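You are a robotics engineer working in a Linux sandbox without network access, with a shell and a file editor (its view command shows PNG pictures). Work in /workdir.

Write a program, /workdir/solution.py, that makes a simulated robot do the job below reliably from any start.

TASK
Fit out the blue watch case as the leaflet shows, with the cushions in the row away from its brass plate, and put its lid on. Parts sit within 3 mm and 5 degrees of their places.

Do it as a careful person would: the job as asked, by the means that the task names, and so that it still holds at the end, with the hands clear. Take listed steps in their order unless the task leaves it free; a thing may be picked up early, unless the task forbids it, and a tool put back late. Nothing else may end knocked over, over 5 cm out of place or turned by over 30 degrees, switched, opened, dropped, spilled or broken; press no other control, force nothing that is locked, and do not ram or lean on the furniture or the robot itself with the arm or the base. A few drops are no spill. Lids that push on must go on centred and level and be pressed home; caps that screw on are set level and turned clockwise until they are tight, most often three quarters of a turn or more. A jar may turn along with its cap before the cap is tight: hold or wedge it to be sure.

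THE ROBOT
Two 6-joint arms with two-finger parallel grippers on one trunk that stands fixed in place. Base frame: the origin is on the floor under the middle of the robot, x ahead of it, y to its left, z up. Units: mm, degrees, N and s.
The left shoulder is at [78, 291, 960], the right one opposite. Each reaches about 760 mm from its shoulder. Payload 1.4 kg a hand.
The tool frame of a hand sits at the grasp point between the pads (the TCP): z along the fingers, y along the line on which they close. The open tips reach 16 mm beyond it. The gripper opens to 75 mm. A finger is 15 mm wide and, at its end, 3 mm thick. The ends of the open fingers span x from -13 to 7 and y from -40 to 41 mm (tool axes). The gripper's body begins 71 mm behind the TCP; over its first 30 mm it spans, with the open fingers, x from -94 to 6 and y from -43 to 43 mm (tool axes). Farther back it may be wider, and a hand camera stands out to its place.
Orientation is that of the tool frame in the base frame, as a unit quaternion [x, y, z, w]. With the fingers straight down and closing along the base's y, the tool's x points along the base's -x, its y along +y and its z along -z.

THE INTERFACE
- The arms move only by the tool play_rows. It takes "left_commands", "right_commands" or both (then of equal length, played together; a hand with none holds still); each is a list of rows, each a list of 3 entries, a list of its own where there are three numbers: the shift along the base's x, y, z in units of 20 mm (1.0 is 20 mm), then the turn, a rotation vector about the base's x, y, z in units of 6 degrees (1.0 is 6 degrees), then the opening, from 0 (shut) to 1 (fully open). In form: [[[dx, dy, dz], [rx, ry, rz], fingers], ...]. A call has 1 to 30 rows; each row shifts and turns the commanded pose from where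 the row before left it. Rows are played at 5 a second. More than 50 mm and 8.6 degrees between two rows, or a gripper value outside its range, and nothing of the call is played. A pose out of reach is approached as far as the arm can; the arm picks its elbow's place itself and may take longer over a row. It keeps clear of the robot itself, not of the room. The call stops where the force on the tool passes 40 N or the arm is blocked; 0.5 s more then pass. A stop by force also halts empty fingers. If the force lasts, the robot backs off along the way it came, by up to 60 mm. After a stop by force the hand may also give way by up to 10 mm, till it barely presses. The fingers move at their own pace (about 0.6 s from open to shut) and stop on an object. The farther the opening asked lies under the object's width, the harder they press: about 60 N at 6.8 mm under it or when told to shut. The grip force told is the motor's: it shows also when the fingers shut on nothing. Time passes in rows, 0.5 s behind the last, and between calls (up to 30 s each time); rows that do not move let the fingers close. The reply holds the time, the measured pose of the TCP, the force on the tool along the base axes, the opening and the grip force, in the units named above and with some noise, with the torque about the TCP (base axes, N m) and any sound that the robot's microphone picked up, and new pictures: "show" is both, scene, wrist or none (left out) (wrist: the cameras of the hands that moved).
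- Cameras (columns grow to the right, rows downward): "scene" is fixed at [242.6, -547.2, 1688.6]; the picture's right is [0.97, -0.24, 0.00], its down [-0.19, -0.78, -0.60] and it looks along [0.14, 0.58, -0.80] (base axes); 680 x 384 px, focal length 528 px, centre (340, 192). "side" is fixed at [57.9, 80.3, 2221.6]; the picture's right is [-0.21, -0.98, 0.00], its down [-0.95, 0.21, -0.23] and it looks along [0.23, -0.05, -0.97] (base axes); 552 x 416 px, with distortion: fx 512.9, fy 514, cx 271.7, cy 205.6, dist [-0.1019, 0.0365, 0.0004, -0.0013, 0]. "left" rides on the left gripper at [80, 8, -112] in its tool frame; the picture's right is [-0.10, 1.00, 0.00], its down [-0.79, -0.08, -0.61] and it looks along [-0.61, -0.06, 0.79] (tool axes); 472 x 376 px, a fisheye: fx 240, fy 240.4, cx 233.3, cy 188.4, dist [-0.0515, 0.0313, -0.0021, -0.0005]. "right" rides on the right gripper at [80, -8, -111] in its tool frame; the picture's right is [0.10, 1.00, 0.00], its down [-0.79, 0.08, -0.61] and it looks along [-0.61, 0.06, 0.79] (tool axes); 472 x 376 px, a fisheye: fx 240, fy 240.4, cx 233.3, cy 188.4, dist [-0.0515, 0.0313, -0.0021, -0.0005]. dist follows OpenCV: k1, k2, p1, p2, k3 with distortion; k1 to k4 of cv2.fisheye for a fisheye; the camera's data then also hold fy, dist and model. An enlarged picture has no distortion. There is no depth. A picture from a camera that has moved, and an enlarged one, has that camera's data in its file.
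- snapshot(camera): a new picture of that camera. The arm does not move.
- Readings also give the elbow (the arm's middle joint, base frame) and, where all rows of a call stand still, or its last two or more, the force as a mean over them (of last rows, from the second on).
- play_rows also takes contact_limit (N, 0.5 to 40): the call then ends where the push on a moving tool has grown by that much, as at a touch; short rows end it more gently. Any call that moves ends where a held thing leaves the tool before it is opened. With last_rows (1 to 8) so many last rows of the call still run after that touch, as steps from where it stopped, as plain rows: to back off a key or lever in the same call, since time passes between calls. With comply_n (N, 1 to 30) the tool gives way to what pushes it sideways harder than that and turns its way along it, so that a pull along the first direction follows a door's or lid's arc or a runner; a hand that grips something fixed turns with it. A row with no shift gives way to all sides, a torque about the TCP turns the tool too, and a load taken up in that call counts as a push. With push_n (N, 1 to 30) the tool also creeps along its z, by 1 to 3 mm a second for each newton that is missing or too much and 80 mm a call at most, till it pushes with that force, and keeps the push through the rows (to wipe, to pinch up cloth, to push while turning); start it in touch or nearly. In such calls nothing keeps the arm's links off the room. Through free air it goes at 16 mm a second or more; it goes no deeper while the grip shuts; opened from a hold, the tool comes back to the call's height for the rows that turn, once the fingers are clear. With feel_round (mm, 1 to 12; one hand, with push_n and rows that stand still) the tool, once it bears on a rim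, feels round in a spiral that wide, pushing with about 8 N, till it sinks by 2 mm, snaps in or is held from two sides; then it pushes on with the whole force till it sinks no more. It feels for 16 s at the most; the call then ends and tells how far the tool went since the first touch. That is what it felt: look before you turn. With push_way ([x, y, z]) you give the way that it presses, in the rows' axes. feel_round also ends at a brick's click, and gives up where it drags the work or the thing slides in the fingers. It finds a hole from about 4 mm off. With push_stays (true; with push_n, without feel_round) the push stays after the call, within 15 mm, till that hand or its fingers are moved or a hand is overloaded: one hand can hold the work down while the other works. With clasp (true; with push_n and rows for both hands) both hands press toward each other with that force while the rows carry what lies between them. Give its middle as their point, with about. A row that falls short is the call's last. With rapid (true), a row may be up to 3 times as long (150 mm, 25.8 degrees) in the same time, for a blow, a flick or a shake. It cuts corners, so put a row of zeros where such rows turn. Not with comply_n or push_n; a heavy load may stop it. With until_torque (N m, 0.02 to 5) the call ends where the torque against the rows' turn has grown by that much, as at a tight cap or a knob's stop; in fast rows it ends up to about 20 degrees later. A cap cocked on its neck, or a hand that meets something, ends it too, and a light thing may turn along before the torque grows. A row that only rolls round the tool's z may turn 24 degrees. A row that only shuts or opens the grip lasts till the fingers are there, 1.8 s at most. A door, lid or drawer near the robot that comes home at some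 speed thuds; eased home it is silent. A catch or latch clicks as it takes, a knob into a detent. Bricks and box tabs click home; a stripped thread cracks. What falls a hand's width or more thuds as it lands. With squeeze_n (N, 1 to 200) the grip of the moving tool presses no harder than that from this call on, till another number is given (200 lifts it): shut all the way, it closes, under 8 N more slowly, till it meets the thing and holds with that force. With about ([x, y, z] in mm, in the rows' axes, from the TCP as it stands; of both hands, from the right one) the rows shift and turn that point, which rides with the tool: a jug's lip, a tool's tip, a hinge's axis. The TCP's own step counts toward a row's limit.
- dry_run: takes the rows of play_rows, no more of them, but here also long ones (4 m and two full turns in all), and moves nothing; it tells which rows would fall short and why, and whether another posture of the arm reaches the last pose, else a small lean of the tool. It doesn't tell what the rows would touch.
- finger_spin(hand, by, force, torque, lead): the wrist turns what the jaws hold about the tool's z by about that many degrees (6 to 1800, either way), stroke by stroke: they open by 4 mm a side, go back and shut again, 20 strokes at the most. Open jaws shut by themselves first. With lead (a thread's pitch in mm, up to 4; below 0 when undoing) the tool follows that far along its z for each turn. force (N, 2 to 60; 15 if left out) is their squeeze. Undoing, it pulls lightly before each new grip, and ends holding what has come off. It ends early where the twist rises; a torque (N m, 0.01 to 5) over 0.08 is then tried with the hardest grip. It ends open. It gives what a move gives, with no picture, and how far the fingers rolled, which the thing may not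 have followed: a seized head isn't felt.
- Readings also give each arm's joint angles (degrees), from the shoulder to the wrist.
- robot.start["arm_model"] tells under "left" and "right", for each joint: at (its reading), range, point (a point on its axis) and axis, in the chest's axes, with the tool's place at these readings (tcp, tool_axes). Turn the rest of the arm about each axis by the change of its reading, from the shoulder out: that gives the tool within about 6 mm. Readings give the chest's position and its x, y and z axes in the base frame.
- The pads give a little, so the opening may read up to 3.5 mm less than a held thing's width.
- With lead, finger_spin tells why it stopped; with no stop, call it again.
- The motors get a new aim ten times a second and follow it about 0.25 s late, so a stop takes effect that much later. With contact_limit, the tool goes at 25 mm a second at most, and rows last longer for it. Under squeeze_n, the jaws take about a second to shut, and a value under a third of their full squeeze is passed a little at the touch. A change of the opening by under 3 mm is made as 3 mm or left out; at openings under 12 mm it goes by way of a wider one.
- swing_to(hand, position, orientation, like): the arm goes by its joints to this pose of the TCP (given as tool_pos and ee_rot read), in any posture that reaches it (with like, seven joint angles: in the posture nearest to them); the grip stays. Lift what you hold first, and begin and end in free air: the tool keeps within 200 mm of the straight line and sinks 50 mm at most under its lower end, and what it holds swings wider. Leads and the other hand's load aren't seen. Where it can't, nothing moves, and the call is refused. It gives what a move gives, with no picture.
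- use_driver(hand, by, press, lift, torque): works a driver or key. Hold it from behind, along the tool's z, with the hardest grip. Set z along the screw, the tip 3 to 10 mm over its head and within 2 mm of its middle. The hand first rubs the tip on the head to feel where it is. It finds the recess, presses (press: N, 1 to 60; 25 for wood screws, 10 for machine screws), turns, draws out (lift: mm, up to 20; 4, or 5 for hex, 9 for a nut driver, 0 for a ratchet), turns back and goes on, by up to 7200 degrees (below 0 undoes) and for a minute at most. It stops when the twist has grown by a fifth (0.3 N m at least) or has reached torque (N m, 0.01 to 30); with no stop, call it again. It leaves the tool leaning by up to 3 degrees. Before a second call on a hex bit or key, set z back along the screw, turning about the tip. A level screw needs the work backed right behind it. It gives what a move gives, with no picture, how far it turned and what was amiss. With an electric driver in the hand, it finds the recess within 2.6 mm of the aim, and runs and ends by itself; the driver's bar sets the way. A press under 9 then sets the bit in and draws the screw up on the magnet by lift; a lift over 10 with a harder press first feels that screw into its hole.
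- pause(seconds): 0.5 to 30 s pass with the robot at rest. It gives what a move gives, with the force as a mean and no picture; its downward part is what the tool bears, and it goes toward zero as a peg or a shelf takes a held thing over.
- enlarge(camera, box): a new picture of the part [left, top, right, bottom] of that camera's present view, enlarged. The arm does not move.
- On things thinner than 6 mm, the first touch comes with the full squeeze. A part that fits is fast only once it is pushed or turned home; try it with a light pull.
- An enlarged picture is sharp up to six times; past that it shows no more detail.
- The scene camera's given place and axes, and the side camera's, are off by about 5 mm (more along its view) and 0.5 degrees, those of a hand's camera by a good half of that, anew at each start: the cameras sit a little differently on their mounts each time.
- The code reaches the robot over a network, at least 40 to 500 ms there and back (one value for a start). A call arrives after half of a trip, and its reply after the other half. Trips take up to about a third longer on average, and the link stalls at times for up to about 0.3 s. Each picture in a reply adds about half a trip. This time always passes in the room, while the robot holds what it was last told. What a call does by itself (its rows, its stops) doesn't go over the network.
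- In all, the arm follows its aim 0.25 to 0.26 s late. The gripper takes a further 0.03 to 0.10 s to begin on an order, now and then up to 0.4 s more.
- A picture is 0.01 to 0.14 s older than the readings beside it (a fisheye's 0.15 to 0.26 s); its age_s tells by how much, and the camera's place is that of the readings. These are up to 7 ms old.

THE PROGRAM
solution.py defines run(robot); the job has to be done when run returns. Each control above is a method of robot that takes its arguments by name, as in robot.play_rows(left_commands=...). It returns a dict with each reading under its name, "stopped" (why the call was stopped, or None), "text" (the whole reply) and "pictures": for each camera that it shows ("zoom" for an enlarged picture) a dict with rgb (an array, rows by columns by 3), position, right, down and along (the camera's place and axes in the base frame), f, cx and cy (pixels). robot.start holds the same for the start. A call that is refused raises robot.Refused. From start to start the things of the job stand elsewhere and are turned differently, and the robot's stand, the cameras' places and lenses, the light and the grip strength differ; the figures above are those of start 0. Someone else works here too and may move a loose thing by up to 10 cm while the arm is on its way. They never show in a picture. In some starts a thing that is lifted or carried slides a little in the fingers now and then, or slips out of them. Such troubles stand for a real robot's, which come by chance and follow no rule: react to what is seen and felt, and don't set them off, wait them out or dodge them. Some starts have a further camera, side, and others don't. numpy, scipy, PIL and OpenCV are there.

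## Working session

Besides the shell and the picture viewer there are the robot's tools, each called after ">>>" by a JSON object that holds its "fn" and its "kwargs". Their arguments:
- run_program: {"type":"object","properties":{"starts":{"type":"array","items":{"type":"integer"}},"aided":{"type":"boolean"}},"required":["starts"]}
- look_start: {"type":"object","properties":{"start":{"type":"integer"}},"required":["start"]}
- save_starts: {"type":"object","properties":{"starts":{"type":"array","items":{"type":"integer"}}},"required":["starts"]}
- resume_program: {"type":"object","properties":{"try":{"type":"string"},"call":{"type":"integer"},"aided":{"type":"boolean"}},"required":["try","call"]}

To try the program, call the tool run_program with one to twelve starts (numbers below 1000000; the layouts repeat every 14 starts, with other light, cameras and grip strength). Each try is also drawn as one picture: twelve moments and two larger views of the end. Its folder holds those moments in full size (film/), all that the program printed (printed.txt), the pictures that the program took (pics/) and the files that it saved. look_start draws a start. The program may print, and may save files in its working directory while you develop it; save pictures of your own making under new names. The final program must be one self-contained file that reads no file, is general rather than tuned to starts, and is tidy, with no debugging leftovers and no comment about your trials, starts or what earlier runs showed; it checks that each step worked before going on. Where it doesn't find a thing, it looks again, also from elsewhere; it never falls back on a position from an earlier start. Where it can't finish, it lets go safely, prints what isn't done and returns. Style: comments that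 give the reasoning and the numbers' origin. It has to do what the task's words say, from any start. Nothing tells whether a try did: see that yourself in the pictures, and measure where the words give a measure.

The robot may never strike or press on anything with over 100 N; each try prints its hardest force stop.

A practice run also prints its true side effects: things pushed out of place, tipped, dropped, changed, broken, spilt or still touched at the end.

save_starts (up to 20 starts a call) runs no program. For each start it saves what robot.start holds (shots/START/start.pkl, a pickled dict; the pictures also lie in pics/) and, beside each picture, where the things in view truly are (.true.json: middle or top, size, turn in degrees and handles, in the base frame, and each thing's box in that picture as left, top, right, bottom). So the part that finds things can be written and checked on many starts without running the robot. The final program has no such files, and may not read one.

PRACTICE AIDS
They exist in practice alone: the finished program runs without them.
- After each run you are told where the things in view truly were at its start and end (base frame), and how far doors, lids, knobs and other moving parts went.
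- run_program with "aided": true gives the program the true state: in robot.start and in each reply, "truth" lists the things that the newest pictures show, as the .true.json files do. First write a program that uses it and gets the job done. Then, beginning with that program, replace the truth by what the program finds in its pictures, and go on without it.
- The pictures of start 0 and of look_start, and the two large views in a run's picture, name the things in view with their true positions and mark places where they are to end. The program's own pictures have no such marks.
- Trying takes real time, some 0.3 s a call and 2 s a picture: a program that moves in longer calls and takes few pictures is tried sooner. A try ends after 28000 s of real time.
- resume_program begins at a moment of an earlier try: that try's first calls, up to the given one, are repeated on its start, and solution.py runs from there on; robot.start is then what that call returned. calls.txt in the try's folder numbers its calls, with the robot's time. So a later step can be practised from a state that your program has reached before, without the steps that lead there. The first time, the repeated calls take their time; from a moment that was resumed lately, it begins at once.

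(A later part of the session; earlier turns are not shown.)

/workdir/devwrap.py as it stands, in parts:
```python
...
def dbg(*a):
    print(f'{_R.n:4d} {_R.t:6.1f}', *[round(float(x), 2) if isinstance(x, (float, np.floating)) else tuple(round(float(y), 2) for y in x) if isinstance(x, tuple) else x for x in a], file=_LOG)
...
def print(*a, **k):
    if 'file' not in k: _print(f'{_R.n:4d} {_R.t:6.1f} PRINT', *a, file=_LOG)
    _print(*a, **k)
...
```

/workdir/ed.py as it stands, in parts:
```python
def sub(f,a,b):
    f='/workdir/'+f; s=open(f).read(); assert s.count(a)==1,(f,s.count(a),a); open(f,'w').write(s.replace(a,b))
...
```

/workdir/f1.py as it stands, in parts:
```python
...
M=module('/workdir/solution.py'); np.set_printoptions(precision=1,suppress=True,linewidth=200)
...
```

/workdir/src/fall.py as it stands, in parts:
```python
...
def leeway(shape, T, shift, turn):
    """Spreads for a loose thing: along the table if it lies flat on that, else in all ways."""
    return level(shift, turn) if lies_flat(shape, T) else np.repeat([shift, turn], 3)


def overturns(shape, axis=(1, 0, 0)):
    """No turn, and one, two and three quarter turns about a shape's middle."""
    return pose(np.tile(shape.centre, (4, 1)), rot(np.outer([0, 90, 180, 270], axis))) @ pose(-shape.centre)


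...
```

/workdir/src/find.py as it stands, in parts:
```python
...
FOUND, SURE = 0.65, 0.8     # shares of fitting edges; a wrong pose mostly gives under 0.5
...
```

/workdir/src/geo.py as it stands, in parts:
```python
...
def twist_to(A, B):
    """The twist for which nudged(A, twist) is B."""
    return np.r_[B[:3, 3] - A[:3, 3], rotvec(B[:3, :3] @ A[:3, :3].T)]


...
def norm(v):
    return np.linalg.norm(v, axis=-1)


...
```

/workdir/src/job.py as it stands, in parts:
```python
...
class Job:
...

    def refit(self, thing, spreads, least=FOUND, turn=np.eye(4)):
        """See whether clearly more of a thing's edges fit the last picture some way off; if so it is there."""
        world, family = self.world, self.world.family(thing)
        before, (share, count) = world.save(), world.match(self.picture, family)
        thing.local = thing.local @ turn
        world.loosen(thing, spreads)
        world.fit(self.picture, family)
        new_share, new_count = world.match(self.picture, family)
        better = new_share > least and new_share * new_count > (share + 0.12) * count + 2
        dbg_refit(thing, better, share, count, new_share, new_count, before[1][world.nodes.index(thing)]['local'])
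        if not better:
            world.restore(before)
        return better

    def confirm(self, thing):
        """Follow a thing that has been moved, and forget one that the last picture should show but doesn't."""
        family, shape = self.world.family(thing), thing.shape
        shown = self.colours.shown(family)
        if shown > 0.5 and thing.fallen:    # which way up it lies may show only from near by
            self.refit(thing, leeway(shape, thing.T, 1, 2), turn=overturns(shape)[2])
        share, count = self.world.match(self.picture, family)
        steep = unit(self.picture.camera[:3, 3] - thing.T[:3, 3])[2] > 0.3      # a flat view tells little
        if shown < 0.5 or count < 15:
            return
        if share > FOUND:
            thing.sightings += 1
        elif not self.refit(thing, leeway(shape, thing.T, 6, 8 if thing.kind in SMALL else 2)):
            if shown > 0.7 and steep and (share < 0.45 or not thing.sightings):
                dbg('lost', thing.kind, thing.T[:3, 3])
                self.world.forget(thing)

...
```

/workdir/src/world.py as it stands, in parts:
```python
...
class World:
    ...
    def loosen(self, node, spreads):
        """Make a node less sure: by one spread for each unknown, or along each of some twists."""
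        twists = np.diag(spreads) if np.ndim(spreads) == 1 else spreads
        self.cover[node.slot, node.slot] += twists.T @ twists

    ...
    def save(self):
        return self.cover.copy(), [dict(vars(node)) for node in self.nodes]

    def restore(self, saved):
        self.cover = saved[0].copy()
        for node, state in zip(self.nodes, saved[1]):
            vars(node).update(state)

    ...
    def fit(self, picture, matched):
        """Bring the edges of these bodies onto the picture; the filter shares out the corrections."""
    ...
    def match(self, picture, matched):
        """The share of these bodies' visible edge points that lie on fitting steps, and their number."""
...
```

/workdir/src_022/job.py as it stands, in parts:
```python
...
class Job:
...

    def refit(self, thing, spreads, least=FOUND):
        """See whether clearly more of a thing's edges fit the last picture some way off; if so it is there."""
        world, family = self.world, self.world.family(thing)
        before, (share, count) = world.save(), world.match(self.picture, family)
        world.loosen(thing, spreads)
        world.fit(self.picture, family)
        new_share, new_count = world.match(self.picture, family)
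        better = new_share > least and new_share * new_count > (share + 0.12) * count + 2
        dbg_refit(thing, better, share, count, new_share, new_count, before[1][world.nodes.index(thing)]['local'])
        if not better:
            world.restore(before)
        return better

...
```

```bash
cd /workdir; cat src/plan.py
```

```text
from fall import *
# ------------------------------------------------------------------------------------------------
# Planning: which hand takes a thing how, and where it puts it
# ------------------------------------------------------------------------------------------------

# The leaflet's steps, in the case's axes: the brass plate is on the side of -y.
CELLS = (-90, -30, 30, 90)
SEATS = ([('long divider', pose([0, 0, FLOOR]))]
         + [('short divider', pose([x, 0, FLOOR], yaw=90)) for x in (-PITCH, 0, PITCH)]
         + [('cushion', pose([x, 30, FLOOR])) for x in CELLS]
         + [('roll', pose([CELLS[0] + x, -30, FLOOR])) for x in (-18.6, 18.6, 0)]
         + [('pad', pose([CELLS[1], -30, FLOOR])), ('coffer', pose([CELLS[3], -30, FLOOR])),
            ('lid', pose([0, 0, SHELL]))])

# These come down tilted toward the dividers, which give way and are lower than the liner: mm on their 55.
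DIPS = {'roll': (0, 9), 'pad': (-9, 9), 'coffer': (-9, 9)}

HIGH = 2.5          # a hold of this cost serves to take a part out of the case again
ROUGH = 3           # a hold of this cost only serves to fetch a thing from the end of the arm's reach
# Where the fingertips go on each kind: x, y, z, the headings, the width between the pads, a cost. The
# jaws close across the heading and turn a thing square if that is askew. At heading 0 the camera
# is on the side of -x. Each hold also serves after the turns that leave the thing alike.
HOLDS = {
    'long divider': [(x, 0, z, (0,), 4, abs(x + 22) / 50) for x, z in
                     ((-90, 9), (-75, 9), (-45, 13.5), (-20, 9), (15, 9), (45, 13.5), (75, 9))],
    'short divider': [(x, 0, 13.5, (0,), 4, abs(x - 30) / 80) for x in (-42, -26, 30, 42)],
    'cushion': [(0, 0, 27, (90,), 44, 0), (0, 0, 27, (0,), 54.5, 0.5), (0, 0, 33, (90,), 44, HIGH),
                (0, 0, 36, (90,), 44, HIGH), (0, 0, 26, (68, 112), 54, ROUGH), (0, 0, 26, both(22), 60, ROUGH)],
    'roll': [(0, 0, 26, (90,), 18, 0), (0, 0, 26, (0,), 55, 0.5), (0, 0, 34, (0,), 55, HIGH),
             (0, 0, 25, (68, 112), 25, ROUGH)],
    'pad': [(0, 0, 27, (0,), 55, 0), (0, 0, 34, (0,), 55, HIGH)],
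    'coffer': [(0, 0, 20, (0,), 55, 0)],
    'lid': [(x, 0, 42, (0,), 16, abs(x) / 10) for x in (-10, 0, 10)]
           + [(x, 0, 40, (-22, 0, 22), 22, ROUGH) for x in both(22)],
    'case': [(x, y, 20, (0,), 8.5, abs(x) / 90) for x in CELLS for y in both(62.2)]
            + [(x, y, 20, (90,), 8.5, 1) for x in both(122.2) for y in both(30)],
}
LEANS = (-10, 0, 10, 20, 28, 35, 42, 48, 54, 60, 66)
# A fallen part is taken from any side: the height aimed at, the heading, the width, how far the tips stop short.
ANYHOW = {'cushion': [(21, 90, 44, (0, 9)), (21, 0, 54.5, (0, 9))], 'pad': [(20, 0, 55, (0, 9))],
          'roll': [(20, 90, 18, (0, 9)), (20, 0, 55, (0,))], 'coffer': [(15, 0, 55, (0, 6)), (33, 0, 12.8, (0,))]}
# A divider that lies flat is taken by its edges, at these x.
EDGEWISE = {'long divider': (-80, -30, 30, 80), 'short divider': (-45, -20, 20, 45)}
TIP = 16.0          # from the TCP to the fingertips
DROP = 24.0         # a part let go this far above its seat is still 4 mm deep between the dividers
HOVER = 45.0        # a hand looks from this far above where it grips or lets go

# The leaflet leans back behind the case; this is the room that it may take, with y away from the robot.
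LEAFLET = Shape(Solid(prism([(95, 0), (300, 0), (300, 250), (220, 250)], both(170)) @ rot([0, 0, -90]), 'paper'))


def alike(kind):
    """The turns after which a kind looks the same."""
    return [pose(yaw=yaw) for yaw in range(0, 360, SYMMETRY.get(kind, 180))]


def entering(kind, goal):
    """A part's pose at its seat with the tilt at which it comes down, which takes more reach."""
    return nudged(goal, np.r_[0, 0, 0, np.degrees(np.cross(UP, np.r_[DIPS.get(kind, (0, 0)), 0]) / 55)])


class Grips:
    """All ways to hold a kind: the jaws' poses in its axes, their widths and costs."""

    def __init__(self, kind):
        rows = [(pose([x, y, z], hand_axes(heading, lean)), width, lean, cost)
                for x, y, z, headings, width, cost in HOLDS[kind] for heading in headings for lean in LEANS]
        # The grips for fallen parts get an endless lean, which rules them out for the others.
        rows += [(pose(z * UP, hand_axes(heading, lean)) @ pose(-short * UP), width, np.inf, 1 + short / 8 + (z > 30))
                 for z, heading, width, shorts in ANYHOW.get(kind, ()) for short in shorts for lean in range(0, 360, 10)]
        rows += [(pose([x, 0, 13.85], rot([side, 0, 0])) @ pose(UP * (0.8 + abs(lean) / 10), hand_axes(0, lean)), 27.7, np.inf, 1)
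                 for x in EDGEWISE.get(kind, ()) for side in both(90) for lean in range(-15, 61, 15)]
        rows = [(turn @ tips @ pose(-TIP * UP), *rest) for turn in alike(kind) for tips, *rest in rows]
        self.local, self.width, lean, self.hold = map(np.array, zip(*rows))
        self.opening = np.minimum(self.width + np.where(self.hold == HIGH, 10, 16), 75.0)
        self.rough = self.hold == ROUGH
        self.cost = self.hold + ((lean - 12) / 22) ** 2     # a little lean shows both the thing and its place best
        self.seat_cost = np.where(self.rough, np.inf, self.cost)
        if kind in SMALL:       # with much lean the camera looks along the cell's top, and can't judge how far off it is
            self.seat_cost += (np.maximum(lean - 22, 0) / 12) ** 2
        if kind in ('cushion', 'roll'):     # they have play along the case's x, so the jaws must centre them that way
            self.seat_cost[abs(self.local[:, 0, 1]) < 0.5] = np.inf


GRIPS = {kind: Grips(kind) for kind in HOLDS}


def release(width):
    """The opening at which the jaws let go; under 12 mm they would first open wider."""
    return np.maximum(width + 7, 16)


def hand_parts(gap):
    """Points on the hand in the tool's axes. Those on its body and camera lie 6 mm outside them."""
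    stations = np.vstack([np.linspace(*FINGER[:2], 9), np.linspace(*FINGER[1:], 7)[1:]])
    fingers = [[(x, side * (gap / 2 + y), z) for z, x0, x1, y0, y1 in stations for x in (x0, x1) for y in (y0, y1)]
               for side in both(1)]
    body = corners((-100, -60, -20, 16), (-62, -31, 0, 31, 62), (-58, -105))
    camera = corners((62, 80, 98), (-26, -9, 9, 26), (-94, -112, -130))
    return *fingers, body, camera


def hand_points(gap):
    return np.vstack(hand_parts(gap))


def outline(shape):
    """Points every 10 mm round a shape's footprint, a little above its foot."""
    low, high = shape.low, shape.high
    xs, ys = (np.linspace(low[k], high[k], int((high[k] - low[k]) / 10) + 2) for k in (0, 1))
    return np.array(corners(xs, ys[[0, -1]], (8, 20)) + corners(xs[[0, -1]], ys, (8, 20)))


def clearance(points, obstacles, enough=12.0):
    """The least distance of each set of points from the obstacles, as far as it is under enough."""
    flat = points.reshape(-1, 3)
    least = np.full(len(flat), enough)
    for shape, T in obstacles:
        local = apply(inv(T), flat)
        near = np.flatnonzero(((local > shape.low - enough) & (local < shape.high + enough)).all(1))
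        for solid in shape.solids if len(near) else ():
            distance = (local[near] @ solid.planes[:, :3].T + solid.planes[:, 3]).max(1)
            least[near] = np.minimum(least[near], distance)
    return least.reshape(points.shape[:-1]).min(-1)


def reach_cost(hand, jaws, rise=HOVER, least=3):
    """Nothing with 35 mm to spare. A nearly stretched arm swings, and has no room for corrections."""
    spare = np.minimum(hand.spare(jaws), hand.spare(raised(jaws, rise)))
    return np.where(spare > least, (np.maximum(35 - spare, 0) / 12) ** 2, np.inf)


def slant_cost(jaws):
    """The fingers should point down, and close along a level line."""
    tilt, roll = np.degrees(np.arccos(-0.9999 * jaws[..., 2, 2])), np.degrees(np.arcsin(0.9999 * jaws[..., 2, 1]))
    return np.where(tilt < max(LEANS) + 1, (tilt / 35) ** 2 + (roll / 20) ** 2, np.inf)


def hold_costs(thing):
    grips = GRIPS[thing.kind]
    return grips.hold + slant_cost(thing.T @ grips.local) if thing.fallen else grips.cost


class Move:
    """One carry: a hand holds a thing by a grip, and takes it to a goal (in the case's axes for a seat)."""

    def __init__(self, cost, hand, thing, grip, goal, seat=None):
        grips = GRIPS[thing.kind]
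        self.cost, self.hand, self.thing, self.goal, self.seat = cost, hand, thing, goal, seat
        self.local, self.width, self.opening = grips.local[grip], grips.width[grip], grips.opening[grip]
        self.rough, self.origin, self.attempts = grips.rough[grip], (thing.parent, thing.local), 0
        self.then = None        # the other hand's move, if that takes the thing over at the goal


def cheapest(moves):
    return min(moves, key=lambda move: move.cost)


class Planner:
    def __init__(self, world, case):
        self.world, self.case = world, case
        self.leaflet = (LEAFLET, case.T @ pose(yaw=0 if case.T[0, 1] > 0 else 180))
        # The table is known to be there wherever things stood at first, and between them.
        feet = np.vstack([apply(thing.T, outline(thing.shape))[:, :2] for thing in world.known()])
        self.table, self.bounds = ConvexHull(feet).equations, (feet.min(0), feet.max(0))
        self.doubts = {(hand, kind): np.zeros(len(GRIPS[kind].cost)) for hand in world.hands for kind in GRIPS}

    def doubt(self, move):
        """A grip that has failed costs more from now on, and so do those near it."""
        apart = [norm(twist_to(move.local, local)) for local in GRIPS[move.thing.kind].local]
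        self.doubts[move.hand, move.thing.kind] += 1.5 * np.exp(-np.square(apart) / 200)

    def obstacles(self, without=()):
        return [(thing.shape, thing.T) for thing in self.world.known() if thing not in without] + [self.leaflet]

    def on_table(self, points, over=0.0):
        return (points[..., :2] @ self.table[:, :2].T + self.table[:, 2]).max((-1, -2)) < over

    @staticmethod
    def room(jaws, gaps, obstacles):
        """The hand's clearance from the table and the obstacles, at each pose and opening."""
        least = np.zeros(len(jaws))
        for gap in set(gaps):
            points = apply(jaws[gaps == gap], hand_points(gap))
            least[gaps == gap] = np.minimum(clearance(points, obstacles), points[..., 2].min(1) - TABLE_Z)
        return least

    def table_cost(self, hand, kind, T, obstacles, usable=True):
        """For each grip, the cost of taking or leaving a thing that rests at T."""
        grips = GRIPS[kind]
        jaws = T[..., None, :, :] @ grips.local
        cost = np.broadcast_to(np.where(usable, self.doubts[hand, kind], np.inf), jaws.shape[:-2]).copy()
        cost[np.isfinite(cost)] += reach_cost(hand, jaws[np.isfinite(cost)])
        open_to = np.broadcast_to(grips.opening, cost.shape)
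        maybe = np.isfinite(cost)
        room = self.room(jaws[maybe], open_to[maybe], obstacles)
        cost[maybe] += np.where(room > 1.5, np.maximum(6 - room, 0), np.inf)
        return cost

    def drop(self, thing, goal, local, width):
        """How far above a seat the hand must let go, for its fingers to stay off the walls and the other parts."""
        heights = np.arange(0.0, 30)
        jaws = (self.case.T @ pose(np.outer(heights, UP)) @ goal)[:, None] @ local
        gaps = np.broadcast_to(release(width), jaws.shape[:2])
        room = self.room(jaws.reshape(-1, 4, 4), gaps.ravel(), self.obstacles([thing])).reshape(gaps.shape)
        return np.where(room[-1] > 0.5, ((room <= 0.5) * (heights + 1)[:, None]).max(0), np.inf)

    def seat_costs(self, thing, seat):
        """The seat's poses that look alike, and for each hand the cost of each of them with each grip."""
        grips = GRIPS[thing.kind]
        goals = np.array([SEATS[seat][1] @ turn for turn in alike(thing.kind)])
        costs = {}
        for hand in self.world.hands:
            jaws = (self.case.T @ entering(thing.kind, goals))[:, None] @ grips.local
            costs[hand] = reach_cost(hand, jaws, 55) + grips.seat_cost
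            for goal, cost in zip(goals, costs[hand]):
                maybe = np.isfinite(cost)
                if maybe.any():
                    drop = self.drop(thing, goal, grips.local[maybe], grips.width[maybe])
                    cost[maybe] += np.where(drop < (DROP if thing.kind in SMALL else 4), drop / 8, np.inf)
        return goals, costs

    def take_costs(self, thing, without=()):
        obstacles = self.obstacles(without)
        return {hand: self.table_cost(hand, thing.kind, thing.T, obstacles) for hand in self.world.hands}

    def to_seat(self, things, seat):
        """The best first move that brings one of these things to a seat, directly or by way of a free spot."""
        goals, seating = self.seat_costs(things[0], seat)
        taking = {thing: self.take_costs(thing) for thing in things}
        moves = []
        for thing in things:
            for hand, cost in taking[thing].items():
                total = seating[hand] + cost
                goal, grip = np.unravel_index(total.argmin(), total.shape)
                moves.append(Move(total.min(), hand, thing, grip, goals[goal], seat))
        least = min(cost.min() for cost in seating.values())
        if cheapest(moves).cost > least + (30 if 'divider' in things[0].kind else 3):      # a divider topples easily
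            grips = GRIPS[things[0].kind]
            moves += self.to_spot(min(things, key=lambda thing: np.min([*taking[thing].values()] + grips.cost)), seat)
        return cheapest(moves)

    def stops(self, thing, seat):
        """Free spots for a thing on its way to a seat, and what it costs to go by each."""
        seating = {hand: cost.min(0) for hand, cost in self.seat_costs(thing, seat)[1].items()}
        least = np.min([*seating.values()])
        spots, obstacles = self.free_spots(thing), self.obstacles([thing])
        onward = np.min([self.table_cost(hand, thing.kind, spots, obstacles, cost < least + 3) + cost
                         for hand, cost in seating.items()], (0, 2))
        # Where no spot will do at once, one that is nearer to the robot is a step forward.
        return spots, np.minimum(onward, 15 + spots[:, 0, 3] / 20) + norm(spots[:, :3, 3] - thing.T[:3, 3]) / 400 + 2

    def to_spot(self, thing, seat):
        """For each hand, the best move of a thing to a free spot from which it is easy to seat."""
        (spots, onward), obstacles, moves = self.stops(thing, seat), self.obstacles([thing]), []
        for hand, first in self.take_costs(thing).items():
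            first = first + GRIPS[thing.kind].cost
            total = (self.table_cost(hand, thing.kind, spots, obstacles, first < first.min() + 4) + first) / 2 + onward[:, None]
            spot, grip = np.unravel_index(total.argmin(), total.shape)
            moves.append(Move(total.min(), hand, thing, grip, spots[spot]))
        return moves

    def rescue(self, thing, seat):
        """The best move that stands a fallen thing on a free spot, or takes a divider straight to its seat."""
        grips, hands, obstacles = GRIPS[thing.kind], self.world.hands, self.obstacles([thing])
        spots, onward = self.stops(thing, seat)
        spots, onward, slant = spots[:150], onward[:150, None], slant_cost(grips.local)
        taking = {hand: cost + hold_costs(thing) for hand, cost in self.take_costs(thing).items()}
        leaving = {hand: self.table_cost(hand, thing.kind, spots, obstacles, np.isfinite(slant)) + slant + grips.hold + onward
                   for hand in hands}
        goals, seating = self.seat_costs(thing, seat)
        seating = {hand: cost + (-4 if 'divider' in thing.kind else np.inf) for hand, cost in seating.items()}
        ending = {hand: np.minimum(seating[hand].min(0), leaving[hand].min(0)) for hand in hands}

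        def last_move(cost, hand, grip):
            at_seat, at_spot = seating[hand][:, grip], leaving[hand][:, grip]
            spot = spots[at_spot.argmin()]
            move = Move(cost, hand, thing, grip, *((goals[at_seat.argmin()], seat) if at_seat.min() < at_spot.min() else [spot]))
            move.origin = None, spot
            return move

        totals = {hand: taking[hand] + ending[hand] for hand in hands}
        moves = [last_move(total.min(), hand, total.argmin()) for hand, total in totals.items()]
        # What one hand can't turn far enough, it holds out to the other.
        for giver, taker in itertools.permutations(hands) if cheapest(moves).cost > 25 else ():
            cost, first, then, meeting = self.meeting(thing, giver, taker, taking[giver], ending[taker])
            moves.append(Move(cost + 10, giver, thing, first, meeting))
            moves[-1].then = last_move(cost, taker, then)
        return cheapest(moves)

    def meeting(self, thing, giver, taker, *costs):
        """The cost, the two grips and the pose for passing a thing on, between the arms and well above the table."""
        grips, rng = GRIPS[thing.kind], self.world.rng
        axes = rot(rng.normal(0, 35, (4000, 3)) * [1, 1, 0]) @ rot(np.outer(rng.uniform(0, 360, 4000), UP))
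        poses = pose(rng.uniform([300, -80, 890], [480, 80, 950], (4000, 3)), axes)
        chosen, holding = [np.argsort(cost)[:24] for cost in costs], []
        for hand, cost, some in zip((giver, taker), costs, chosen):
            jaws = poses[:, None] @ grips.local[some]
            own_side = apply(jaws, WRIST)[..., 1] * np.sign(PIVOT[hand.kind][1]) > 90
            total = np.where(own_side & (jaws[..., 2, 2] < 0.1), cost[some] + 3 * (1 + jaws[..., 2, 2]) ** 2, np.inf)
            total[np.isfinite(total)] += reach_cost(hand, jaws[np.isfinite(total)])
            holding.append(total)
        total = holding[0][:, :, None] + holding[1][:, None]
        hands = [[(Shape(*[Solid(part, 'black', False) for part in hand_parts(grips.opening[grip])]), grips.local[grip])
                  for grip in some] for some in chosen]
        points = [np.array([apply(T, shape.points) for shape, T in each]) for each in hands]
        room = np.minimum([clearance(points[1], [hand]) for hand in hands[0]],
                          np.transpose([clearance(points[0], [hand]) for hand in hands[1]]))
        total += np.where(room > 4, (12 - room) / 2, np.inf)
        where, first, then = np.unravel_index(total.argmin(), total.shape)
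        return total.min(), chosen[0][first], chosen[1][then], poses[where]

    def make_room(self, thing, others):
        """Moves that take away the one of the other parts that is most in the way of the best grip on a thing."""
        grips = GRIPS[thing.kind]
        cost = np.min([*self.take_costs(thing, others).values()], 0) + hold_costs(thing)
        points = apply(thing.T @ grips.local[cost.argmin()], hand_points(grips.opening[cost.argmin()]))
        rooms = [clearance(points, [(other.shape, other.T)]) for other in others]
        if np.isinf(cost.min()) or min(rooms, default=np.inf) > 6:
            return []
        other = others[np.argmin(rooms)]
        return self.to_spot(other, [kind for kind, _ in SEATS].index(other.kind))

    def free_spots(self, thing):
        """Level poses on the table, anywhere and close by, with 15 mm of room round the thing."""
        rng = self.world.rng
        places = np.vstack([rng.uniform(*self.bounds, (3000, 2)), rng.normal(thing.T[:2, 3], 60, (1000, 2))])
        yaws = np.r_[rng.uniform(0, 360, 3000), rng.normal(yaw_of(thing.T), 30, 1000)]
        spots = rng.permutation(pose(np.c_[places, np.full(4000, TABLE_Z)], yaw=yaws))
        spots = spots[self.on_table(apply(spots, 0.6 * thing.shape.points))]
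        room = clearance(apply(spots, outline(thing.shape)), self.obstacles([thing]), 15)
        return spots[room >= room.max()][:400]

    def case_cost(self, poses, seats):
        """How awkward the remaining seats are to reach, for each pose of the case."""
        total = np.zeros(len(poses))
        for seat in seats:
            kind, place = SEATS[seat]
            grips, costs = GRIPS[kind], []
            racked = [thing for thing in self.world.known() if thing.kind == kind and thing.parent not in (None, self.case)]
            for hand in self.world.hands:
                cost = grips.seat_cost
                if racked:      # a divider goes in as it was taken from the holder
                    cost = cost + self.table_cost(hand, kind, racked[0].T, self.obstacles())
                usable = np.flatnonzero(cost < 12)
                for turn in alike(kind) if racked else alike(kind)[:1]:
                    jaws = (poses @ entering(kind, place @ turn))[:, None] @ grips.local[usable]
                    costs.append((reach_cost(hand, jaws, 55) + cost[usable]).min(1, initial=np.inf))
            total += np.minimum(np.min(costs, 0), 60 if seat == seats[0] else 15)
        return total

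    def case_room(self):
        return clearance(apply(self.case.T, outline(self.case.shape)), self.obstacles(self.world.family(self.case)))

    def shift_case(self, seats):
        """The best slide of the case for the remaining seats; its cost is what it gains, with a minus sign."""
        case, rng = self.case, self.world.rng
        others, rim = self.obstacles(self.world.family(case)), outline(case.shape)
        twists = rng.normal(size=(3000, 6)) * [1, 1, 0, 0, 0, 0.3] * rng.choice([15, 40, 90], (3000, 1))
        keep_off = min(self.case_room(), 8)
        for share in (1, 0.75, 0.5, 0.25):
            points = apply(nudged(case.T, share * twists), rim)
            twists = twists[self.on_table(points, 10) & (clearance(points, others) >= (11 if share == 1 else keep_off - 1))]
        twists = np.vstack([np.zeros(6), twists[:200]])
        poses = nudged(case.T, twists)
        cost = self.case_cost(poses, seats) + (norm(twists[:, :3]) + 3 * abs(twists[:, 5])) / 40
        cost[0] += 10 * (keep_off < 1)      # it touches something, and would push that along
        moves = []
        for index in np.argsort(cost)[:10]:
            for hand in self.world.hands:
                total = (self.table_cost(hand, 'case', case.T, self.obstacles())
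                         + self.table_cost(hand, 'case', poses[index], others) + GRIPS['case'].cost)
                moves.append(Move(cost[index] - cost[0] + total.min() / 3, hand, case, total.argmin(), poses[index]))
        return cheapest(moves)
```

```bash
cd /workdir; cat ed.py build.py; cat devwrap.py; cat exp5.py; cat exp5a.py | tail -3; cat f4.py
```

```text
def sub(f,a,b):
    f='/workdir/'+f; s=open(f).read(); assert s.count(a)==1,(f,s.count(a),a); open(f,'w').write(s.replace(a,b))
def between(f,a,b,new):
    f='/workdir/'+f; s=open(f).read(); assert s.count(a)==1,(f,s.count(a),a); i=s.index(a); j=s.index(b,i+1); open(f,'w').write(s[:i]+new+s[j:])
"""build.py final | build.py dev [stop=N] [resume=path]"""
import sys, re
mods = ['geo', 'shapes', 'kin', 'vis', 'world', 'find', 'fall', 'plan', 'arm', 'fit', 'job']
parts = [re.sub(r'^from \w+ import \*\n', '', open(f'/workdir/src/{m}.py').read(), flags=re.M).strip('\n') for m in mods]
text = '\n\n\n'.join(parts) + '\n'
opt = dict(a.split('=') for a in sys.argv[2:])
if sys.argv[1] == 'final':
    text = re.sub(r'^ *dbg\w*\(.*\n', '', text, flags=re.M)
else:
    text += f"\nSKIP = [{opt.get('skip', '')}]\nMAX_CALLS = {opt.get('calls', 1100)}\nSTOP_AFTER = {opt.get('stop')}\nRESUME = {('/workdir/' + opt['resume']) if 'resume' in opt else None!r}\n" + open('/workdir/devwrap.py').read()
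    if 'exp' in opt: text += open('/workdir/' + opt['exp']).read()
compile(text, 'solution.py', 'exec')
open('/workdir/solution.py', 'w').write(text)
print(len(text.split('\n')), 'lines')


# ---- development only
import pickle, time, os, sys, traceback, glob
np.set_printoptions(precision=1, suppress=True, linewidth=200)
_LOG = open('dbg.txt', 'a', buffering=1)
class _Robot:
    def __init__(s, robot, n=0):
        s.r, s.n, s.start, s.Refused, s.t = robot, n, robot.start, robot.Refused, robot.start.get('t', 0); s.calls = []; s.last = robot.start
    def __getattr__(s, name):
        if name.startswith('__'): raise AttributeError(name)
        def call(**kw):
            s.n += 1
            if s.n > MAX_CALLS: dbg('PRINT too many calls'); raise SystemExit
            r = getattr(s.r, name)(**kw)
            s.t = r.get('t', s.t)
            if name != 'snapshot': s.last = r
            s.calls.append((s.n, name, kw, {k: v for k, v in r.items() if k != 'pictures'}))
            if r.get('stopped'): dbg('STOPPED', r['stopped'])
            for line in r.get('text', '').split('\n'):
                if 'sound' in line.lower() or 'heard' in line.lower(): dbg('SOUND', line)
            return r
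        return call
    def __reduce__(s): return (_get_robot, ())
def _get_robot(): return _R
def dbg(*a):
    print(f'{_R.n:4d} {_R.t:6.1f}', *[round(float(x), 2) if isinstance(x, (float, np.floating)) else tuple(round(float(y), 2) for y in x) if isinstance(x, tuple) else x for x in a], file=_LOG)
def dbg_force(arm):
    return np.array(_R.last.get(arm.side + '_mean force', _R.last[arm.side + '_ft_force']))
_print = print
def print(*a, **k):
    if 'file' not in k: _print(f'{_R.n:4d} {_R.t:6.1f} PRINT', *a, file=_LOG)
    _print(*a, **k)
_held = [None]
def dbg_held(arm, picture=None):
    if not arm: return
    if picture is None: _held[0] = arm.load.local
    else: dbg('  held', twist_to(_held[0], arm.load.local), arm.world.match(picture, [arm.load]), 'gap', arm.hand.gap)
def dbg_step(f, stage, tag='step'):
    h = f.in_case(f.foot)[:, 2]; T = inv(f.case.T) @ f.thing.T
    e = (apply(T, f.foot) - apply(f.target(*stage), f.foot)); o = np.argsort(apply(f.goal, f.foot) @ f.low)
    dbg('    ' + tag, tuple(stage), 'h', round(h.min(), 1), round(h.max(), 1), 'R', round(f.arm.resistance(f.free), 1), np.round(f.arm.felt - f.free, 2).tolist(), 'low', e[o[-1], :2], 'high', e[o[0], :2])
def dbg_refit(thing, better, share, count, new_share, new_count, old):
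    if better or thing.parent is None or not isinstance(thing.parent, Hand): dbg('refit', 'TAKEN' if better else 'no', thing.kind, thing.sightings, (share, count), (new_share, new_count), twist_to(old, thing.local))
def dbg_move(m):
    dbg('=== MOVE', m.thing.kind, m.hand.kind, 'lean', round(np.degrees(np.arccos(-m.local[2, 2]))), 'seat', m.seat, 'cost', m.cost, 'from', m.thing.T[:3, 3], 'to', m.goal[:3, 3], 'wall', round(time.time() - _T0))
def dbg_look(job, arm):
    W, pic = job.world, job.picture
    im = cv2.resize(pic.rgb[..., ::-1].astype(np.uint8), None, fx=2, fy=2, interpolation=cv2.INTER_CUBIC)
    B = W.bodies(pic.hand); L = Lines(pic, B, B[:-1])
    if len(L.uv):
        L.scan(3); pl, w = L.nearest(np.zeros(len(L.uv)), 1.5)
        for uv, p, ww in zip(L.uv, pl, w):
            c = (0, 255, 0) if ww > 0.25 and abs(p) < 0.6 else (0, 255, 255) if ww > 0.25 and abs(p) < 1.2 else (0, 0, 255)
            cv2.circle(im, tuple(np.rint(((uv + .5) * 2 - .5) * 16).astype(int)), 14, c, -1, cv2.LINE_AA, 4)
    cv2.imwrite(f'o{_R.n:04d}.jpg', im, [1, 88])
def dbg_checkpoint(job, tag=''):
    keep = job.__dict__.pop('picture', None), job.__dict__.pop('colours', None)
    shapes = [(n, n.shape) for n in job.world.nodes + [f for h in job.world.hands for f in h.fingers + [h.palm]]]
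    for n, _ in shapes: n.shape = None
    with open(f'ck{_R.n:04d}.pkl', 'wb') as f: _Pickler(f).dump(job)
    for n, s in shapes: n.shape = s
    job.picture, job.colours = keep
    pickle.dump(_R.calls, open('calls.pkl', 'wb'))
    dbg('checkpoint', tag)
    if len(job.seated) or 0 in SKIP:
        for k in SKIP: 
            job.seated[k] = Move(0, None, Node('cushion'), 0, None, k); job.seated[k].thing = None
    if STOP_AFTER is not None and len(job.seated) >= STOP_AFTER: raise SystemExit
_sits = Job.sits
Job.sits = lambda s, m, *a: True if m.thing is None else _sits(s, m, *a)
class _Pickler(pickle.Pickler):
    def persistent_id(s, o):
        if isinstance(o, type) and globals().get(o.__name__) is o and o.__module__ == Job.__module__: return o.__name__
        if isinstance(o, _Robot): return '_R'
class _Unpickler(pickle.Unpickler):
    def persistent_load(s, name): return globals()[name]
def run(robot):
    global _R, _T0
    _R, _T0 = _Robot(robot), time.time()
    pickle.dump(dict(robot.start, pictures={k: v for k, v in robot.start['pictures'].items() if k in ('left', 'right')}), open('start.pkl', 'wb'))
    try:
        if RESUME:
            _R.n = int(RESUME[-8:-4]); job = _Unpickler(open(RESUME, 'rb')).load()
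            for n in job.world.nodes + [f for h in job.world.hands for f in h.fingers + [h.palm]]: n.shape = SHAPES.get(n.kind)
        else:
            job = Job(_R)
        job.run()
    except SystemExit:
        pass
    except BaseException:
        dbg(traceback.format_exc()); print(traceback.format_exc()[-600:])
    dbg('END wall', round(time.time() - _T0))
    pickle.dump(_R.calls, open('calls.pkl', 'wb'))

# ---- experiment: let parts fall, to practise the recovery
def _fall(job, arm, turn, height=10, onto=None):
    thing, P, rng = arm.load, job.planner, job.world.rng; wide = float(min(job.move.width + 30, 75))
    if onto is None:
        spots = np.concatenate([P.free_spots(thing) for _ in range(3)])
        room = clearance(apply(spots, outline(thing.shape)), P.obstacles([thing]), 40)
    else:
        spots = job.case.T @ pose(np.tile(onto, (72, 1)), yaw=np.arange(72) * 5.0 if thing.kind != 'lid' else rng.normal(0, 12, 72) + 180 * (np.arange(72) % 2)); room = np.zeros(72)
    T = np.concatenate([spots @ pose(axes=rot(np.array(turn, float) * s)) for s in (1, -1)]); room = np.tile(room, 2)
    T[:, 2, 3] += np.tile(spots[:, 2, 3], 2) + height - apply(T, thing.shape.points)[..., 2].min(1)
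    jaws = T @ inv(thing.local) @ arm.hand.jaws.local
    cost = reach_cost(arm.hand, jaws) + np.where(P.room(jaws, np.full(len(T), wide), P.obstacles([thing])) > 3, 0, np.inf) - room / 8 + rng.uniform(0, 1, len(T)) + np.where(jaws[:, 2, 2] < -0.4, 0, np.inf)
    k = cost.argmin(); dbg('PRINT dev drop', thing.kind, T[k][:3, 3], cost[k], room[k])
    if np.isinf(cost[k]): return
    job.travel(arm, raised(jaws[k], 20)); arm.go(jaws[k]); arm.set_fingers(wide); _R.pause(seconds=1.0); arm.go(over(arm.hand.jaws.T, 60), 2 * SLOW); arm.set_fingers(0)
    raise Trouble('dev drop')
_take = Job.take
def _dropping_take(job, move):
    awry = job.carrier() or move.thing.fallen
    _take(job, move)
    if not awry and DROPS.get(move.thing.kind) and not getattr(move.thing, 'dropped', 0):
        move.thing.dropped = 1
        _fall(job, job.carrier(), *DROPS[move.thing.kind].pop(0))
Job.take = _dropping_take
        _fall(job, job.carrier(), *DROPS[move.thing.kind].pop(0))
Job.take = _dropping_take
DROPS = {'long divider': [([30, 0, 0], 12)], 'short divider': [([30, 0, 0], 12), ([30, 0, 0], 12)]}
"""Offline: search on survey pictures, then the flip test on the hover picture. f4.py RUN CK kind shots.. hover"""
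from f1 import *
import copy,os
def test(run,ck,kind,ns,hover):
    d='/workdir/runs/'+run; C={c[0]:c for c in pickle.load(open(d+'/calls.pkl','rb'))}; job=load(M,d,ck); W=job.world; sh=[]
    for t in W.things:
        if isinstance(t.parent,M.Hand): W.forget(t)
    th=[t for t in job.missing() if t.kind==kind][0]
    for n in ns:
        setpic(job,d,n,C[n][2]['camera'],C); job.picture.hand=copy.deepcopy(job.picture.hand); sh.append(job.colours)
    t0=time.time(); M.find_fallen(W,sh,th); print(run,kind,'found',th.local is not None and (M.apply(th.T,th.shape.centre),th.T[2,:3]),round(time.time()-t0,1))
    if th.local is None: return
    for n in hover:
      for flip in (0,2):
        sv=W.save(); th.local=th.local@M.overturns(th.shape)[flip]; setpic(job,d,n,C[n][2]['camera'],C); a=W.match(job.picture,[th])
        if flip==2: M.dbg_refit=lambda t,*a:print('     refit',np.round(a[:5],2).tolist()); job.refit(th,M.leeway(th.shape,th.T,1,2),turn=M.overturns(th.shape)[2])
        print('   ',n,'flip',flip,np.round(a,2).tolist()); W.restore(sv)
if __name__=='__main__':
    test('023_start9',94,'long divider',(101,104),(107,112))
    test('023_start9',208,'short divider',(215,218),(221,227))
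    test('023_start4',30,'long divider',(36,39),(51,57))
    test('023_start5',63,'long divider',(70,73),(77,82))
```

```bash
cd /workdir; cp -r src src_023b; cat > /tmp/e1.py <<'EOF'
from ed import *
sub('src/job.py', "def refit(self, thing, spreads, least=FOUND, turn=np.eye(4)):", "def refit(self, thing, spreads, least=FOUND):")
sub('src/job.py', "        thing.local = thing.local @ turn\n", "")
sub('src/job.py', '''    def confirm(self, thing):
''', '''    def overturn(self, thing):
        """Which way up a fallen thing lies may show only from near by. An edge that misses counts twice."""
        world = self.world
        before, (share, count) = world.save(), world.match(self.picture, [thing])
        thing.local = thing.local @ overturns(thing.shape)[2]
        world.loosen(thing, leeway(thing.shape, thing.T, 1, 2))
        world.fit(self.picture, [thing])
        new_share, new_count = world.match(self.picture, [thing])
        dbg('overturn', thing.kind, (share, count), (new_share, new_count))
        if (3 * new_share - 2) * new_count < max(3 * share - 2, 0) * count + 4:
            world.restore(before)

    def confirm(self, thing):
''')
sub('src/job.py', '''        if shown > 0.5 and thing.fallen:    # which way up it lies may show only from near by
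            self.refit(thing, leeway(shape, thing.T, 1, 2), turn=overturns(shape)[2])
''', '''        if shown > 0.5 and (thing.fallen and thing.kind != 'cushion' or 'divider' in thing.kind):
            self.overturn(thing)
''')
sub('f4.py', '''        if flip==2: M.dbg_refit=lambda t,*a:print('     refit',np.round(a[:5],2).tolist()); job.refit(th,M.leeway(th.shape,th.T,1,2),turn=M.overturns(th.shape)[2])
''', '''        M.dbg=lambda *a:print('     ',a[0],np.round(a[2:],2).tolist()) if a[0]=='overturn' else None; T0=th.T; job.overturn(th); print('      flipped',M.norm(M.twist_to(T0,th.T))>20)
''')
EOF
PYTHONPATH=/workdir python3 /tmp/e1.py; python3 build.py dev; cat f1.py | head -30; time python3 f4.py
```

```text
2178 lines
"""Offline: fallen-thing search on recorded pictures. scenes() yields (name, job, kinds)."""
import sys,pickle,glob,time,cv2,numpy as np
from replay import module
from inhand import pic, load
from ut import mont
M=module('/workdir/solution.py'); np.set_printoptions(precision=1,suppress=True,linewidth=200)
def setpic(job,d,n,side,C):
    W=job.world; hand=job.arms[side].hand; D=pic(d,n,side); W.moved(hand,M.camera_pose(D)@M.inv(hand.mount)); hand.set_gap(C[n-1][3][side+'_finger_gap'])
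    job.picture=M.Picture(D,hand); W.fit(job.picture,W.known()+hand.fingers); job.colours=M.Colours(job.picture)
def views(run,ck,last,forget=()):
    d='/workdir/runs/'+run; C={c[0]:c for c in pickle.load(open(d+'/calls.pkl','rb'))}
    for n in range(ck,last+1):
        if n in C and C[n][1]=='snapshot':
            job=load(M,d,ck)
            for t in job.world.things:
                if t.local is not None and (isinstance(t.parent,M.Hand) or getattr(t,'dropped',0) or t.kind in forget): job.world.forget(t)
            setpic(job,d,n,C[n][2]['camera'],C); yield n,job
def draw(job,things,box=None,z=3):
    P,W=job.picture,job.world; im=cv2.resize(P.rgb[...,::-1].astype(np.uint8),None,fx=z,fy=z,interpolation=cv2.INTER_CUBIC)
    L=M.Lines(P,W.bodies(P.hand),things)
    if len(L.uv):
        L.scan(3); pl,w=L.nearest(np.zeros(len(L.uv)),1.5)
        for uv,p,ww in zip(L.uv,pl,w): cv2.circle(im,tuple(np.rint(((uv+.5)*z-.5)*16).astype(int)),16,(0,255,0) if ww>.25 and abs(p)<1.2 else (0,0,255),-1,cv2.LINE_AA,4)
    c=np.clip(P.pixels(M.apply(things[0].T,things[0].shape.centre))[0],box,P.size-box).astype(int)*z
    return im[c[1]-box*z:c[1]+box*z,c[0]-box*z:c[0]+box*z].copy()
023_start9 long divider found (array([ 496.5, -272.1,  742. ]), array([ 0.,  1., -0.])) 6.9
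      overturn [[0.97, 99.94], [0.76, 99.12]]
      flipped False
    107 flip 0 [0.97, 99.94]
      overturn [[0.77, 99.94], [0.97, 100.94]]
      flipped True
    107 flip 2 [0.77, 99.94]
      overturn [[0.98, 123.3], [0.69, 131.87]]
      flipped False
    112 flip 0 [0.98, 123.3]
      overturn [[0.7, 128.87], [0.99, 128.67]]
      flipped True
    112 flip 2 [0.7, 128.87]
023_start9 short divider found (array([566.6, 209. , 742. ]), array([-0., -1., -0.])) 5.2
      overturn [[1.0, 67.58], [0.92, 67.17]]
      flipped False
    221 flip 0 [1.0, 67.58]
      overturn [[0.92, 67.3], [1.0, 66.86]]
      flipped True
    221 flip 2 [0.92, 67.3]
      overturn [[1.0, 68.56], [0.82, 67.84]]
      flipped False
    227 flip 0 [1.0, 68.56]
      overturn [[0.82, 67.07], [1.0, 69.34]]
      flipped True
    227 flip 2 [0.82, 67.07]
023_start4 long divider found (array([435.3, 249.3, 742. ]), array([ 0.,  1., -0.])) 6.4
      overturn [[0.97, 61.41], [0.94, 63.0]]
      flipped False
    51 flip 0 [0.97, 61.41]
      overturn [[0.94, 64.0], [0.97, 61.33]]
      flipped False
    51 flip 2 [0.94, 64.0]
      overturn [[0.97, 47.63], [0.97, 47.28]]
      flipped False
    57 flip 0 [0.97, 47.63]
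      overturn [[0.97, 46.95], [0.99, 47.17]]
      flipped False
    57 flip 2 [0.97, 46.95]
023_start5 long divider found (array([452.9, 264.6, 742. ]), array([-0., -1., -0.])) 6.5
      overturn [[1.0, 70.18], [0.89, 75.36]]
      flipped False
    77 flip 0 [1.0, 70.18]
      overturn [[0.9, 73.36], [1.0, 69.36]]
      flipped True
    77 flip 2 [0.9, 73.36]
      overturn [[0.99, 47.75], [0.91, 49.61]]
      flipped False
    82 flip 0 [0.99, 47.75]
      overturn [[0.95, 46.55], [0.99, 47.98]]
      flipped True
    82 flip 2 [0.95, 46.55]
real	0m30.650s
user	0m44.370s
sys	0m0.959s
```

```bash
cd /workdir; sed -i 's/max(3 \* share - 2, 0) \* count + 4:/max(3 * share - 2, 0) * count + 3:/' src/job.py; python3 build.py dev calls=1500; for l in 4 10; do (timeout 500 python3 fake.py $l > /tmp/fk$l.out 2>&1 &) ; done; sleep 240; tail -3 /tmp/fk4.out /tmp/fk10.out; tail -n 3 /tmp/fake4/dbg.txt /tmp/fake10/dbg.txt
```

```text
2178 lines
==> /tmp/fake4/dbg.txt <==
 667  860.7   seated lid [ 1.5  1.1  0.4  0.1 -0.1  0. ] 0.98 203.09
 668  863.6 PRINT The case is fitted out and its lid is on.
 668  863.6 END wall 179

==> /tmp/fake10/dbg.txt <==
numpy.linalg.LinAlgError: SVD did not converge

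 342  433.9 END wall 153
tail: option used in invalid context -- 3
```

```bash
cd /workdir; tail -n 45 /tmp/fake10/dbg.txt | cut -c1-200; cat fake.py
```

```text
 319  407.1     step (9.0, 0.83, 0.0) h 9.0 9.0 R 0.0 [0, 0, 0] low [-0. -0.] high [ 0. -0.]
 319  407.1   sink 3.0 0.0 [ 0. -0.  3.  0.  0. -0.]
 323  410.2   seated cushion [ 0.   0.4 -0.2  0.   0.1 -0.1] 0.96 38.08
 323  410.2 checkpoint 
 323  410.2 === MOVE cushion right lean 28 seat None cost 4.34 from [ 607.6 -261.5  740. ] to [ 352.6 -176.6  740. ] wall 148
 329  420.7 grip error [ 0.1 -0.8  1.6 -0.2 -0.1 -0.2] [0 0 0]
 332  422.1 gap 43.04 44.0 in hand [ 1.7  0.7  0.6 -0.3  0.2 -0.1]
 336  427.6   held [-0.  0. -0. -0.  0. -0.] (1.0, 47.52) gap 43.04
 338  430.8 put down at [-0.7  1.2 -1.  -0.1  0.1  0.5]
 342  433.9 Traceback (most recent call last):
  File "solution.py", line 2171, in run
    job.run()
    ~~~~~~~^^
  File "solution.py", line 2053, in run
    self.carry()
    ~~~~~~~~~~^^
  File "solution.py", line 2038, in carry
    self.put_down(arm, move.goal)
    ~~~~~~~~~~~~~^^^^^^^^^^^^^^^^
  File "solution.py", line 1928, in put_down
    self.look(arm)
    ~~~~~~~~~^^^^^
  File "solution.py", line 1695, in look
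    world.fit(self.picture, world.known() + arm.hand.fingers)
    ~~~~~~~~~^^^^^^^^^^^^^^^^^^^^^^^^^^^^^^^^^^^^^^^^^^^^^^^^
  File "solution.py", line 648, in fit
    ways = np.linalg.svd(J, full_matrices=False)[2][:6].T * narrowing
           ~~~~~~~~~~~~~^^^^^^^^^^^^^^^^^^^^^^^^
    u, s, vh = gufunc(a, signature=signature)
               ~~~~~~^^^^^^^^^^^^^^^^^^^^^^^^
    raise LinAlgError("SVD did not converge")
numpy.linalg.LinAlgError: SVD did not converge

 342  433.9 PRINT l_matrices=False)[2][:6].T * narrowing
           ~~~~~~~~~~~~~^^^^^^^^^^^^^^^^^^^^^^^^
    u, s, vh = gufunc(a, signature=signature)
               ~~~~~~^^^^^^^^^^^^^^^^^^^^^^^^
    raise LinAlgError("SVD did not converge")
numpy.linalg.LinAlgError: SVD did not converge

 342  433.9 END wall 153
"""An ideal robot with my own renderer: tests the program's flow. fake.py LAYOUT [fault ...]"""
import sys,os,pickle,json,glob,types,time
import numpy as np,cv2
lay=int(sys.argv[1]); FAULT=dict(a.split('=') for a in sys.argv[2:])
d=f'/tmp/fake{lay}'; os.system(f'rm -rf {d}; mkdir {d}'); os.chdir(d)
m=types.ModuleType('sol'); sys.modules['sol']=m; exec(compile(open('/workdir/solution.py').read(),'solution.py','exec'),m.__dict__)
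g=m.__dict__; globals().update({k:v for k,v in g.items() if not k.startswith('_') and k not in('run','print','d','m','g')})
KIND={'watch case':'case','long divider':'long divider','short divider':'short divider','watch cushion':'cushion','ring roll':'roll','cufflink pad':'pad','stud coffer':'coffer','case lid':'lid','divider holder':'holder'}
def truth(s):
    seen={}
    for k in (s%14,s%14+14):
      for f in glob.glob(f'/workdir/shots/{k}/pics/*.true.json'):
        for t in json.load(open(f))['things']:
            if t['name'] in KIND and not any(n==t['name'] and norm(np.array(c)-t['centre'])<5 for n,c in seen): seen[(t['name'],tuple(t['centre']))]=t
    out=[(KIND[t['name']],pose(t['centre'][:2]+[740.],yaw=t['yaw'])) for k,t in sorted(seen.items())]
    L=[T for k,T in out if k=='long divider'][0]; S=[T for k,T in out if k=='short divider'][0]
    if (inv(L)@S)[1,3]>0: L=L@pose(yaw=180)
    H=L@pose([0,-48,0])
    return [x for x in out if 'divider' not in x[0] and x[0]!='holder']+[('holder',H)]+[(k,H@pose([0,y,8])) for (k,_),y in zip(SEATS,HOLDER_SLOTS)]
class Robot:
    class Refused(Exception): pass
    def __init__(s):
        s.start=pickle.load(open(f'/workdir/shots/{lay}/start.pkl','rb')); s.t=0
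        s.H={h:Hand(h,reading(s.start,h),camera_pose(s.start['pictures'][h])) for h in PIVOT}
        for h in s.H.values(): h.set_gap(75.)
        s.things=[Node(k,T) for k,T in truth(lay)]; s.case=[t for t in s.things if t.kind=='case'][0]; s.grips=0; s.rows=0
    def held(s,h): return next((t for t in s.things if t.parent is h),None)
    def reply(s,stopped=None):
        r=dict(t=s.t,stopped=stopped,text='')
        for k,h in s.H.items():
            t=s.held(h); f=0
            if t and t is not s.case:
                p=apply(t.T,t.shape.points); c=apply(inv(s.case.T),p); inside=(abs(c[:,:2].mean(0))<[125,65]).all()
                f=max(0,0.8*((SHELL if t.kind=='lid' else FLOOR)*inside+740-p[:,2].min()))
                if inside and FAULT.get('block')==t.kind and s.grips<=int(FAULT.get('till',99)): f=max(0,0.8*(776-p[:,2].min()))
            r.update({k+'_tool_pos':h.read[:3,3].tolist(),k+'_ee_rot':Rotation.from_matrix(h.read[:3,:3]).as_quat().tolist(),k+'_ft_force':[0,0,f],k+'_torque':[0,0,0],k+'_finger_gap':h.gap})
        return r
    def leave(s,t,upright=True):
        T=t.T; c=inv(s.case.T)@T; t.parent=None
        if t is not s.case and (abs(c[:2,3])<[120,60]).all(): t.parent=s.case; t.local=pose([*c[:2,3],SHELL if t.kind=='lid' else FLOOR],yaw=yaw_of(c))
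        else: t.local=laid_down(t.shape,T)
    def tumble(s,t):
        T=t.T; t.parent=None; rng=np.random.default_rng(int(FAULT.get('seed',0))); turn=[float(x) for x in FAULT.get('lie','0,0,0').split(',')]
        for k in range(3000):
            L=laid_down(t.shape,pose(T[:3,3]+np.r_[rng.normal(0,20+k/10,2),0],rot(UP*rng.uniform(0,360))@rot(turn)))
            if clearance(apply(L,t.shape.skin(200,rng)[0])+3*UP,[(x.shape,x.T) for x in s.things if x is not t],20)>6 and 260<L[0,3]<720: break
        t.local=L; dbg('FAKE fell',t.kind,apply(L,t.shape.centre),L[2,:3],L[:2,2])
    def play_rows(s,**kw):
        for k,h in s.H.items():
            for a,b,o in kw.get(k+'_commands',[]):
                assert norm(a)*20<=50 and norm(b)*6<=8.6 and 0<=o<=1,(a,b,o)
                s.t+=0.2; h.set_reading(nudged(h.read,np.r_[np.array(a)*20,np.array(b)*6])); t=s.held(h)
                sp=posture(k,h.read)[2]
                if sp<-1: dbg('FAKE out of reach',float(sp))
                if t is None and o==0 and h.gap>1:
                    tip=apply(h.T,np.outer([12,8,4,0,-4],UP))
                    for x in sorted(s.things,key=lambda x:x.kind=='case'):
                        if x.kind!='holder' and clearance(tip,[(x.shape,x.T)])<1.0:
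                            w=np.ptp(apply(inv(h.T)@x.T,x.shape.points)[:,1]); w={'case':8.5,'lid':16}.get(x.kind,(4 if w<20 or abs((inv(h.T)@x.T)[1,1])>.7 else 27.7) if 'divider' in x.kind else w)
                            x.local=inv(h.T)@x.T; x.parent=h; h.set_gap(min(w,h.gap)-1); s.grips+=1; s.rows=0; break
                    else: h.set_gap(0.)
                elif t is None or o*75>h.gap+1:
                    if t: s.leave(t)
                    h.set_gap(o*75)
                s.rows+=1
                oh=[x for x in s.H.values() if x is not h][0]
                if norm(oh.T[:3,3]-h.T[:3,3])<300:
                    c=clearance(apply(h.T,hand_points(h.gap)),[(Shape(*[Solid(p,'black',False) for p in hand_parts(oh.gap)]),oh.T)]+[(x.shape,x.T) for x in s.things if x.parent is oh and o>0])
                    if c<4: dbg('FAKE near other hand',float(c))
                if t and s.grips==int(FAULT.get('drop',-1)) and s.rows==9:
                    s.tumble(t); h.set_gap(0.); return s.reply('the held thing left the tool')
                if t and s.grips==int(FAULT.get('slide',-1)) and s.rows==12: t.local=nudged(t.local,np.array([3,0,5,0,5,0.]))
                if t and s.grips==int(FAULT.get('move',-1)) and s.rows==12: s.case.local=nudged(s.case.local,np.array([-10,-60,0,0,0,15.]))
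        s.t+=0.5; return s.reply()
    def pause(s,seconds): s.t+=seconds; return s.reply()
    def snapshot(s,camera):
        h=s.H[camera]; D=dict(s.start['pictures'][camera]); C=h.read@h.mount
        D.update(position=C[:3,3],right=C[:3,0],down=C[:3,1],along=C[:3,2]); P=Picture(D,h)
        uv=np.stack(np.meshgrid(np.arange(472.),np.arange(376.)),2).reshape(-1,2)+np.random.uniform(-.5,.5,(472*376,2))
        _,o,p,n=cast(C[:3,3],P.rays(uv),s.things+[f for o in s.H.values() for f in o.fingers+[o.palm]])
        rgb=np.array(list(COLOURS.values()),np.float32)[p]*np.where(n[:,2]>LIT,1,0.46)[:,None]
        D['rgb']=cv2.GaussianBlur(rgb.reshape(376,472,3).astype(np.float32),(0,0),0.8).astype(np.uint8)
        return dict(s.reply(),pictures={camera:D})
R=Robot(); m.run(R)
for t in R.things:
    if t.parent is not R.case and t.kind not in('case','holder'): print('LEFT',t.kind,t.T[:3,3])
```

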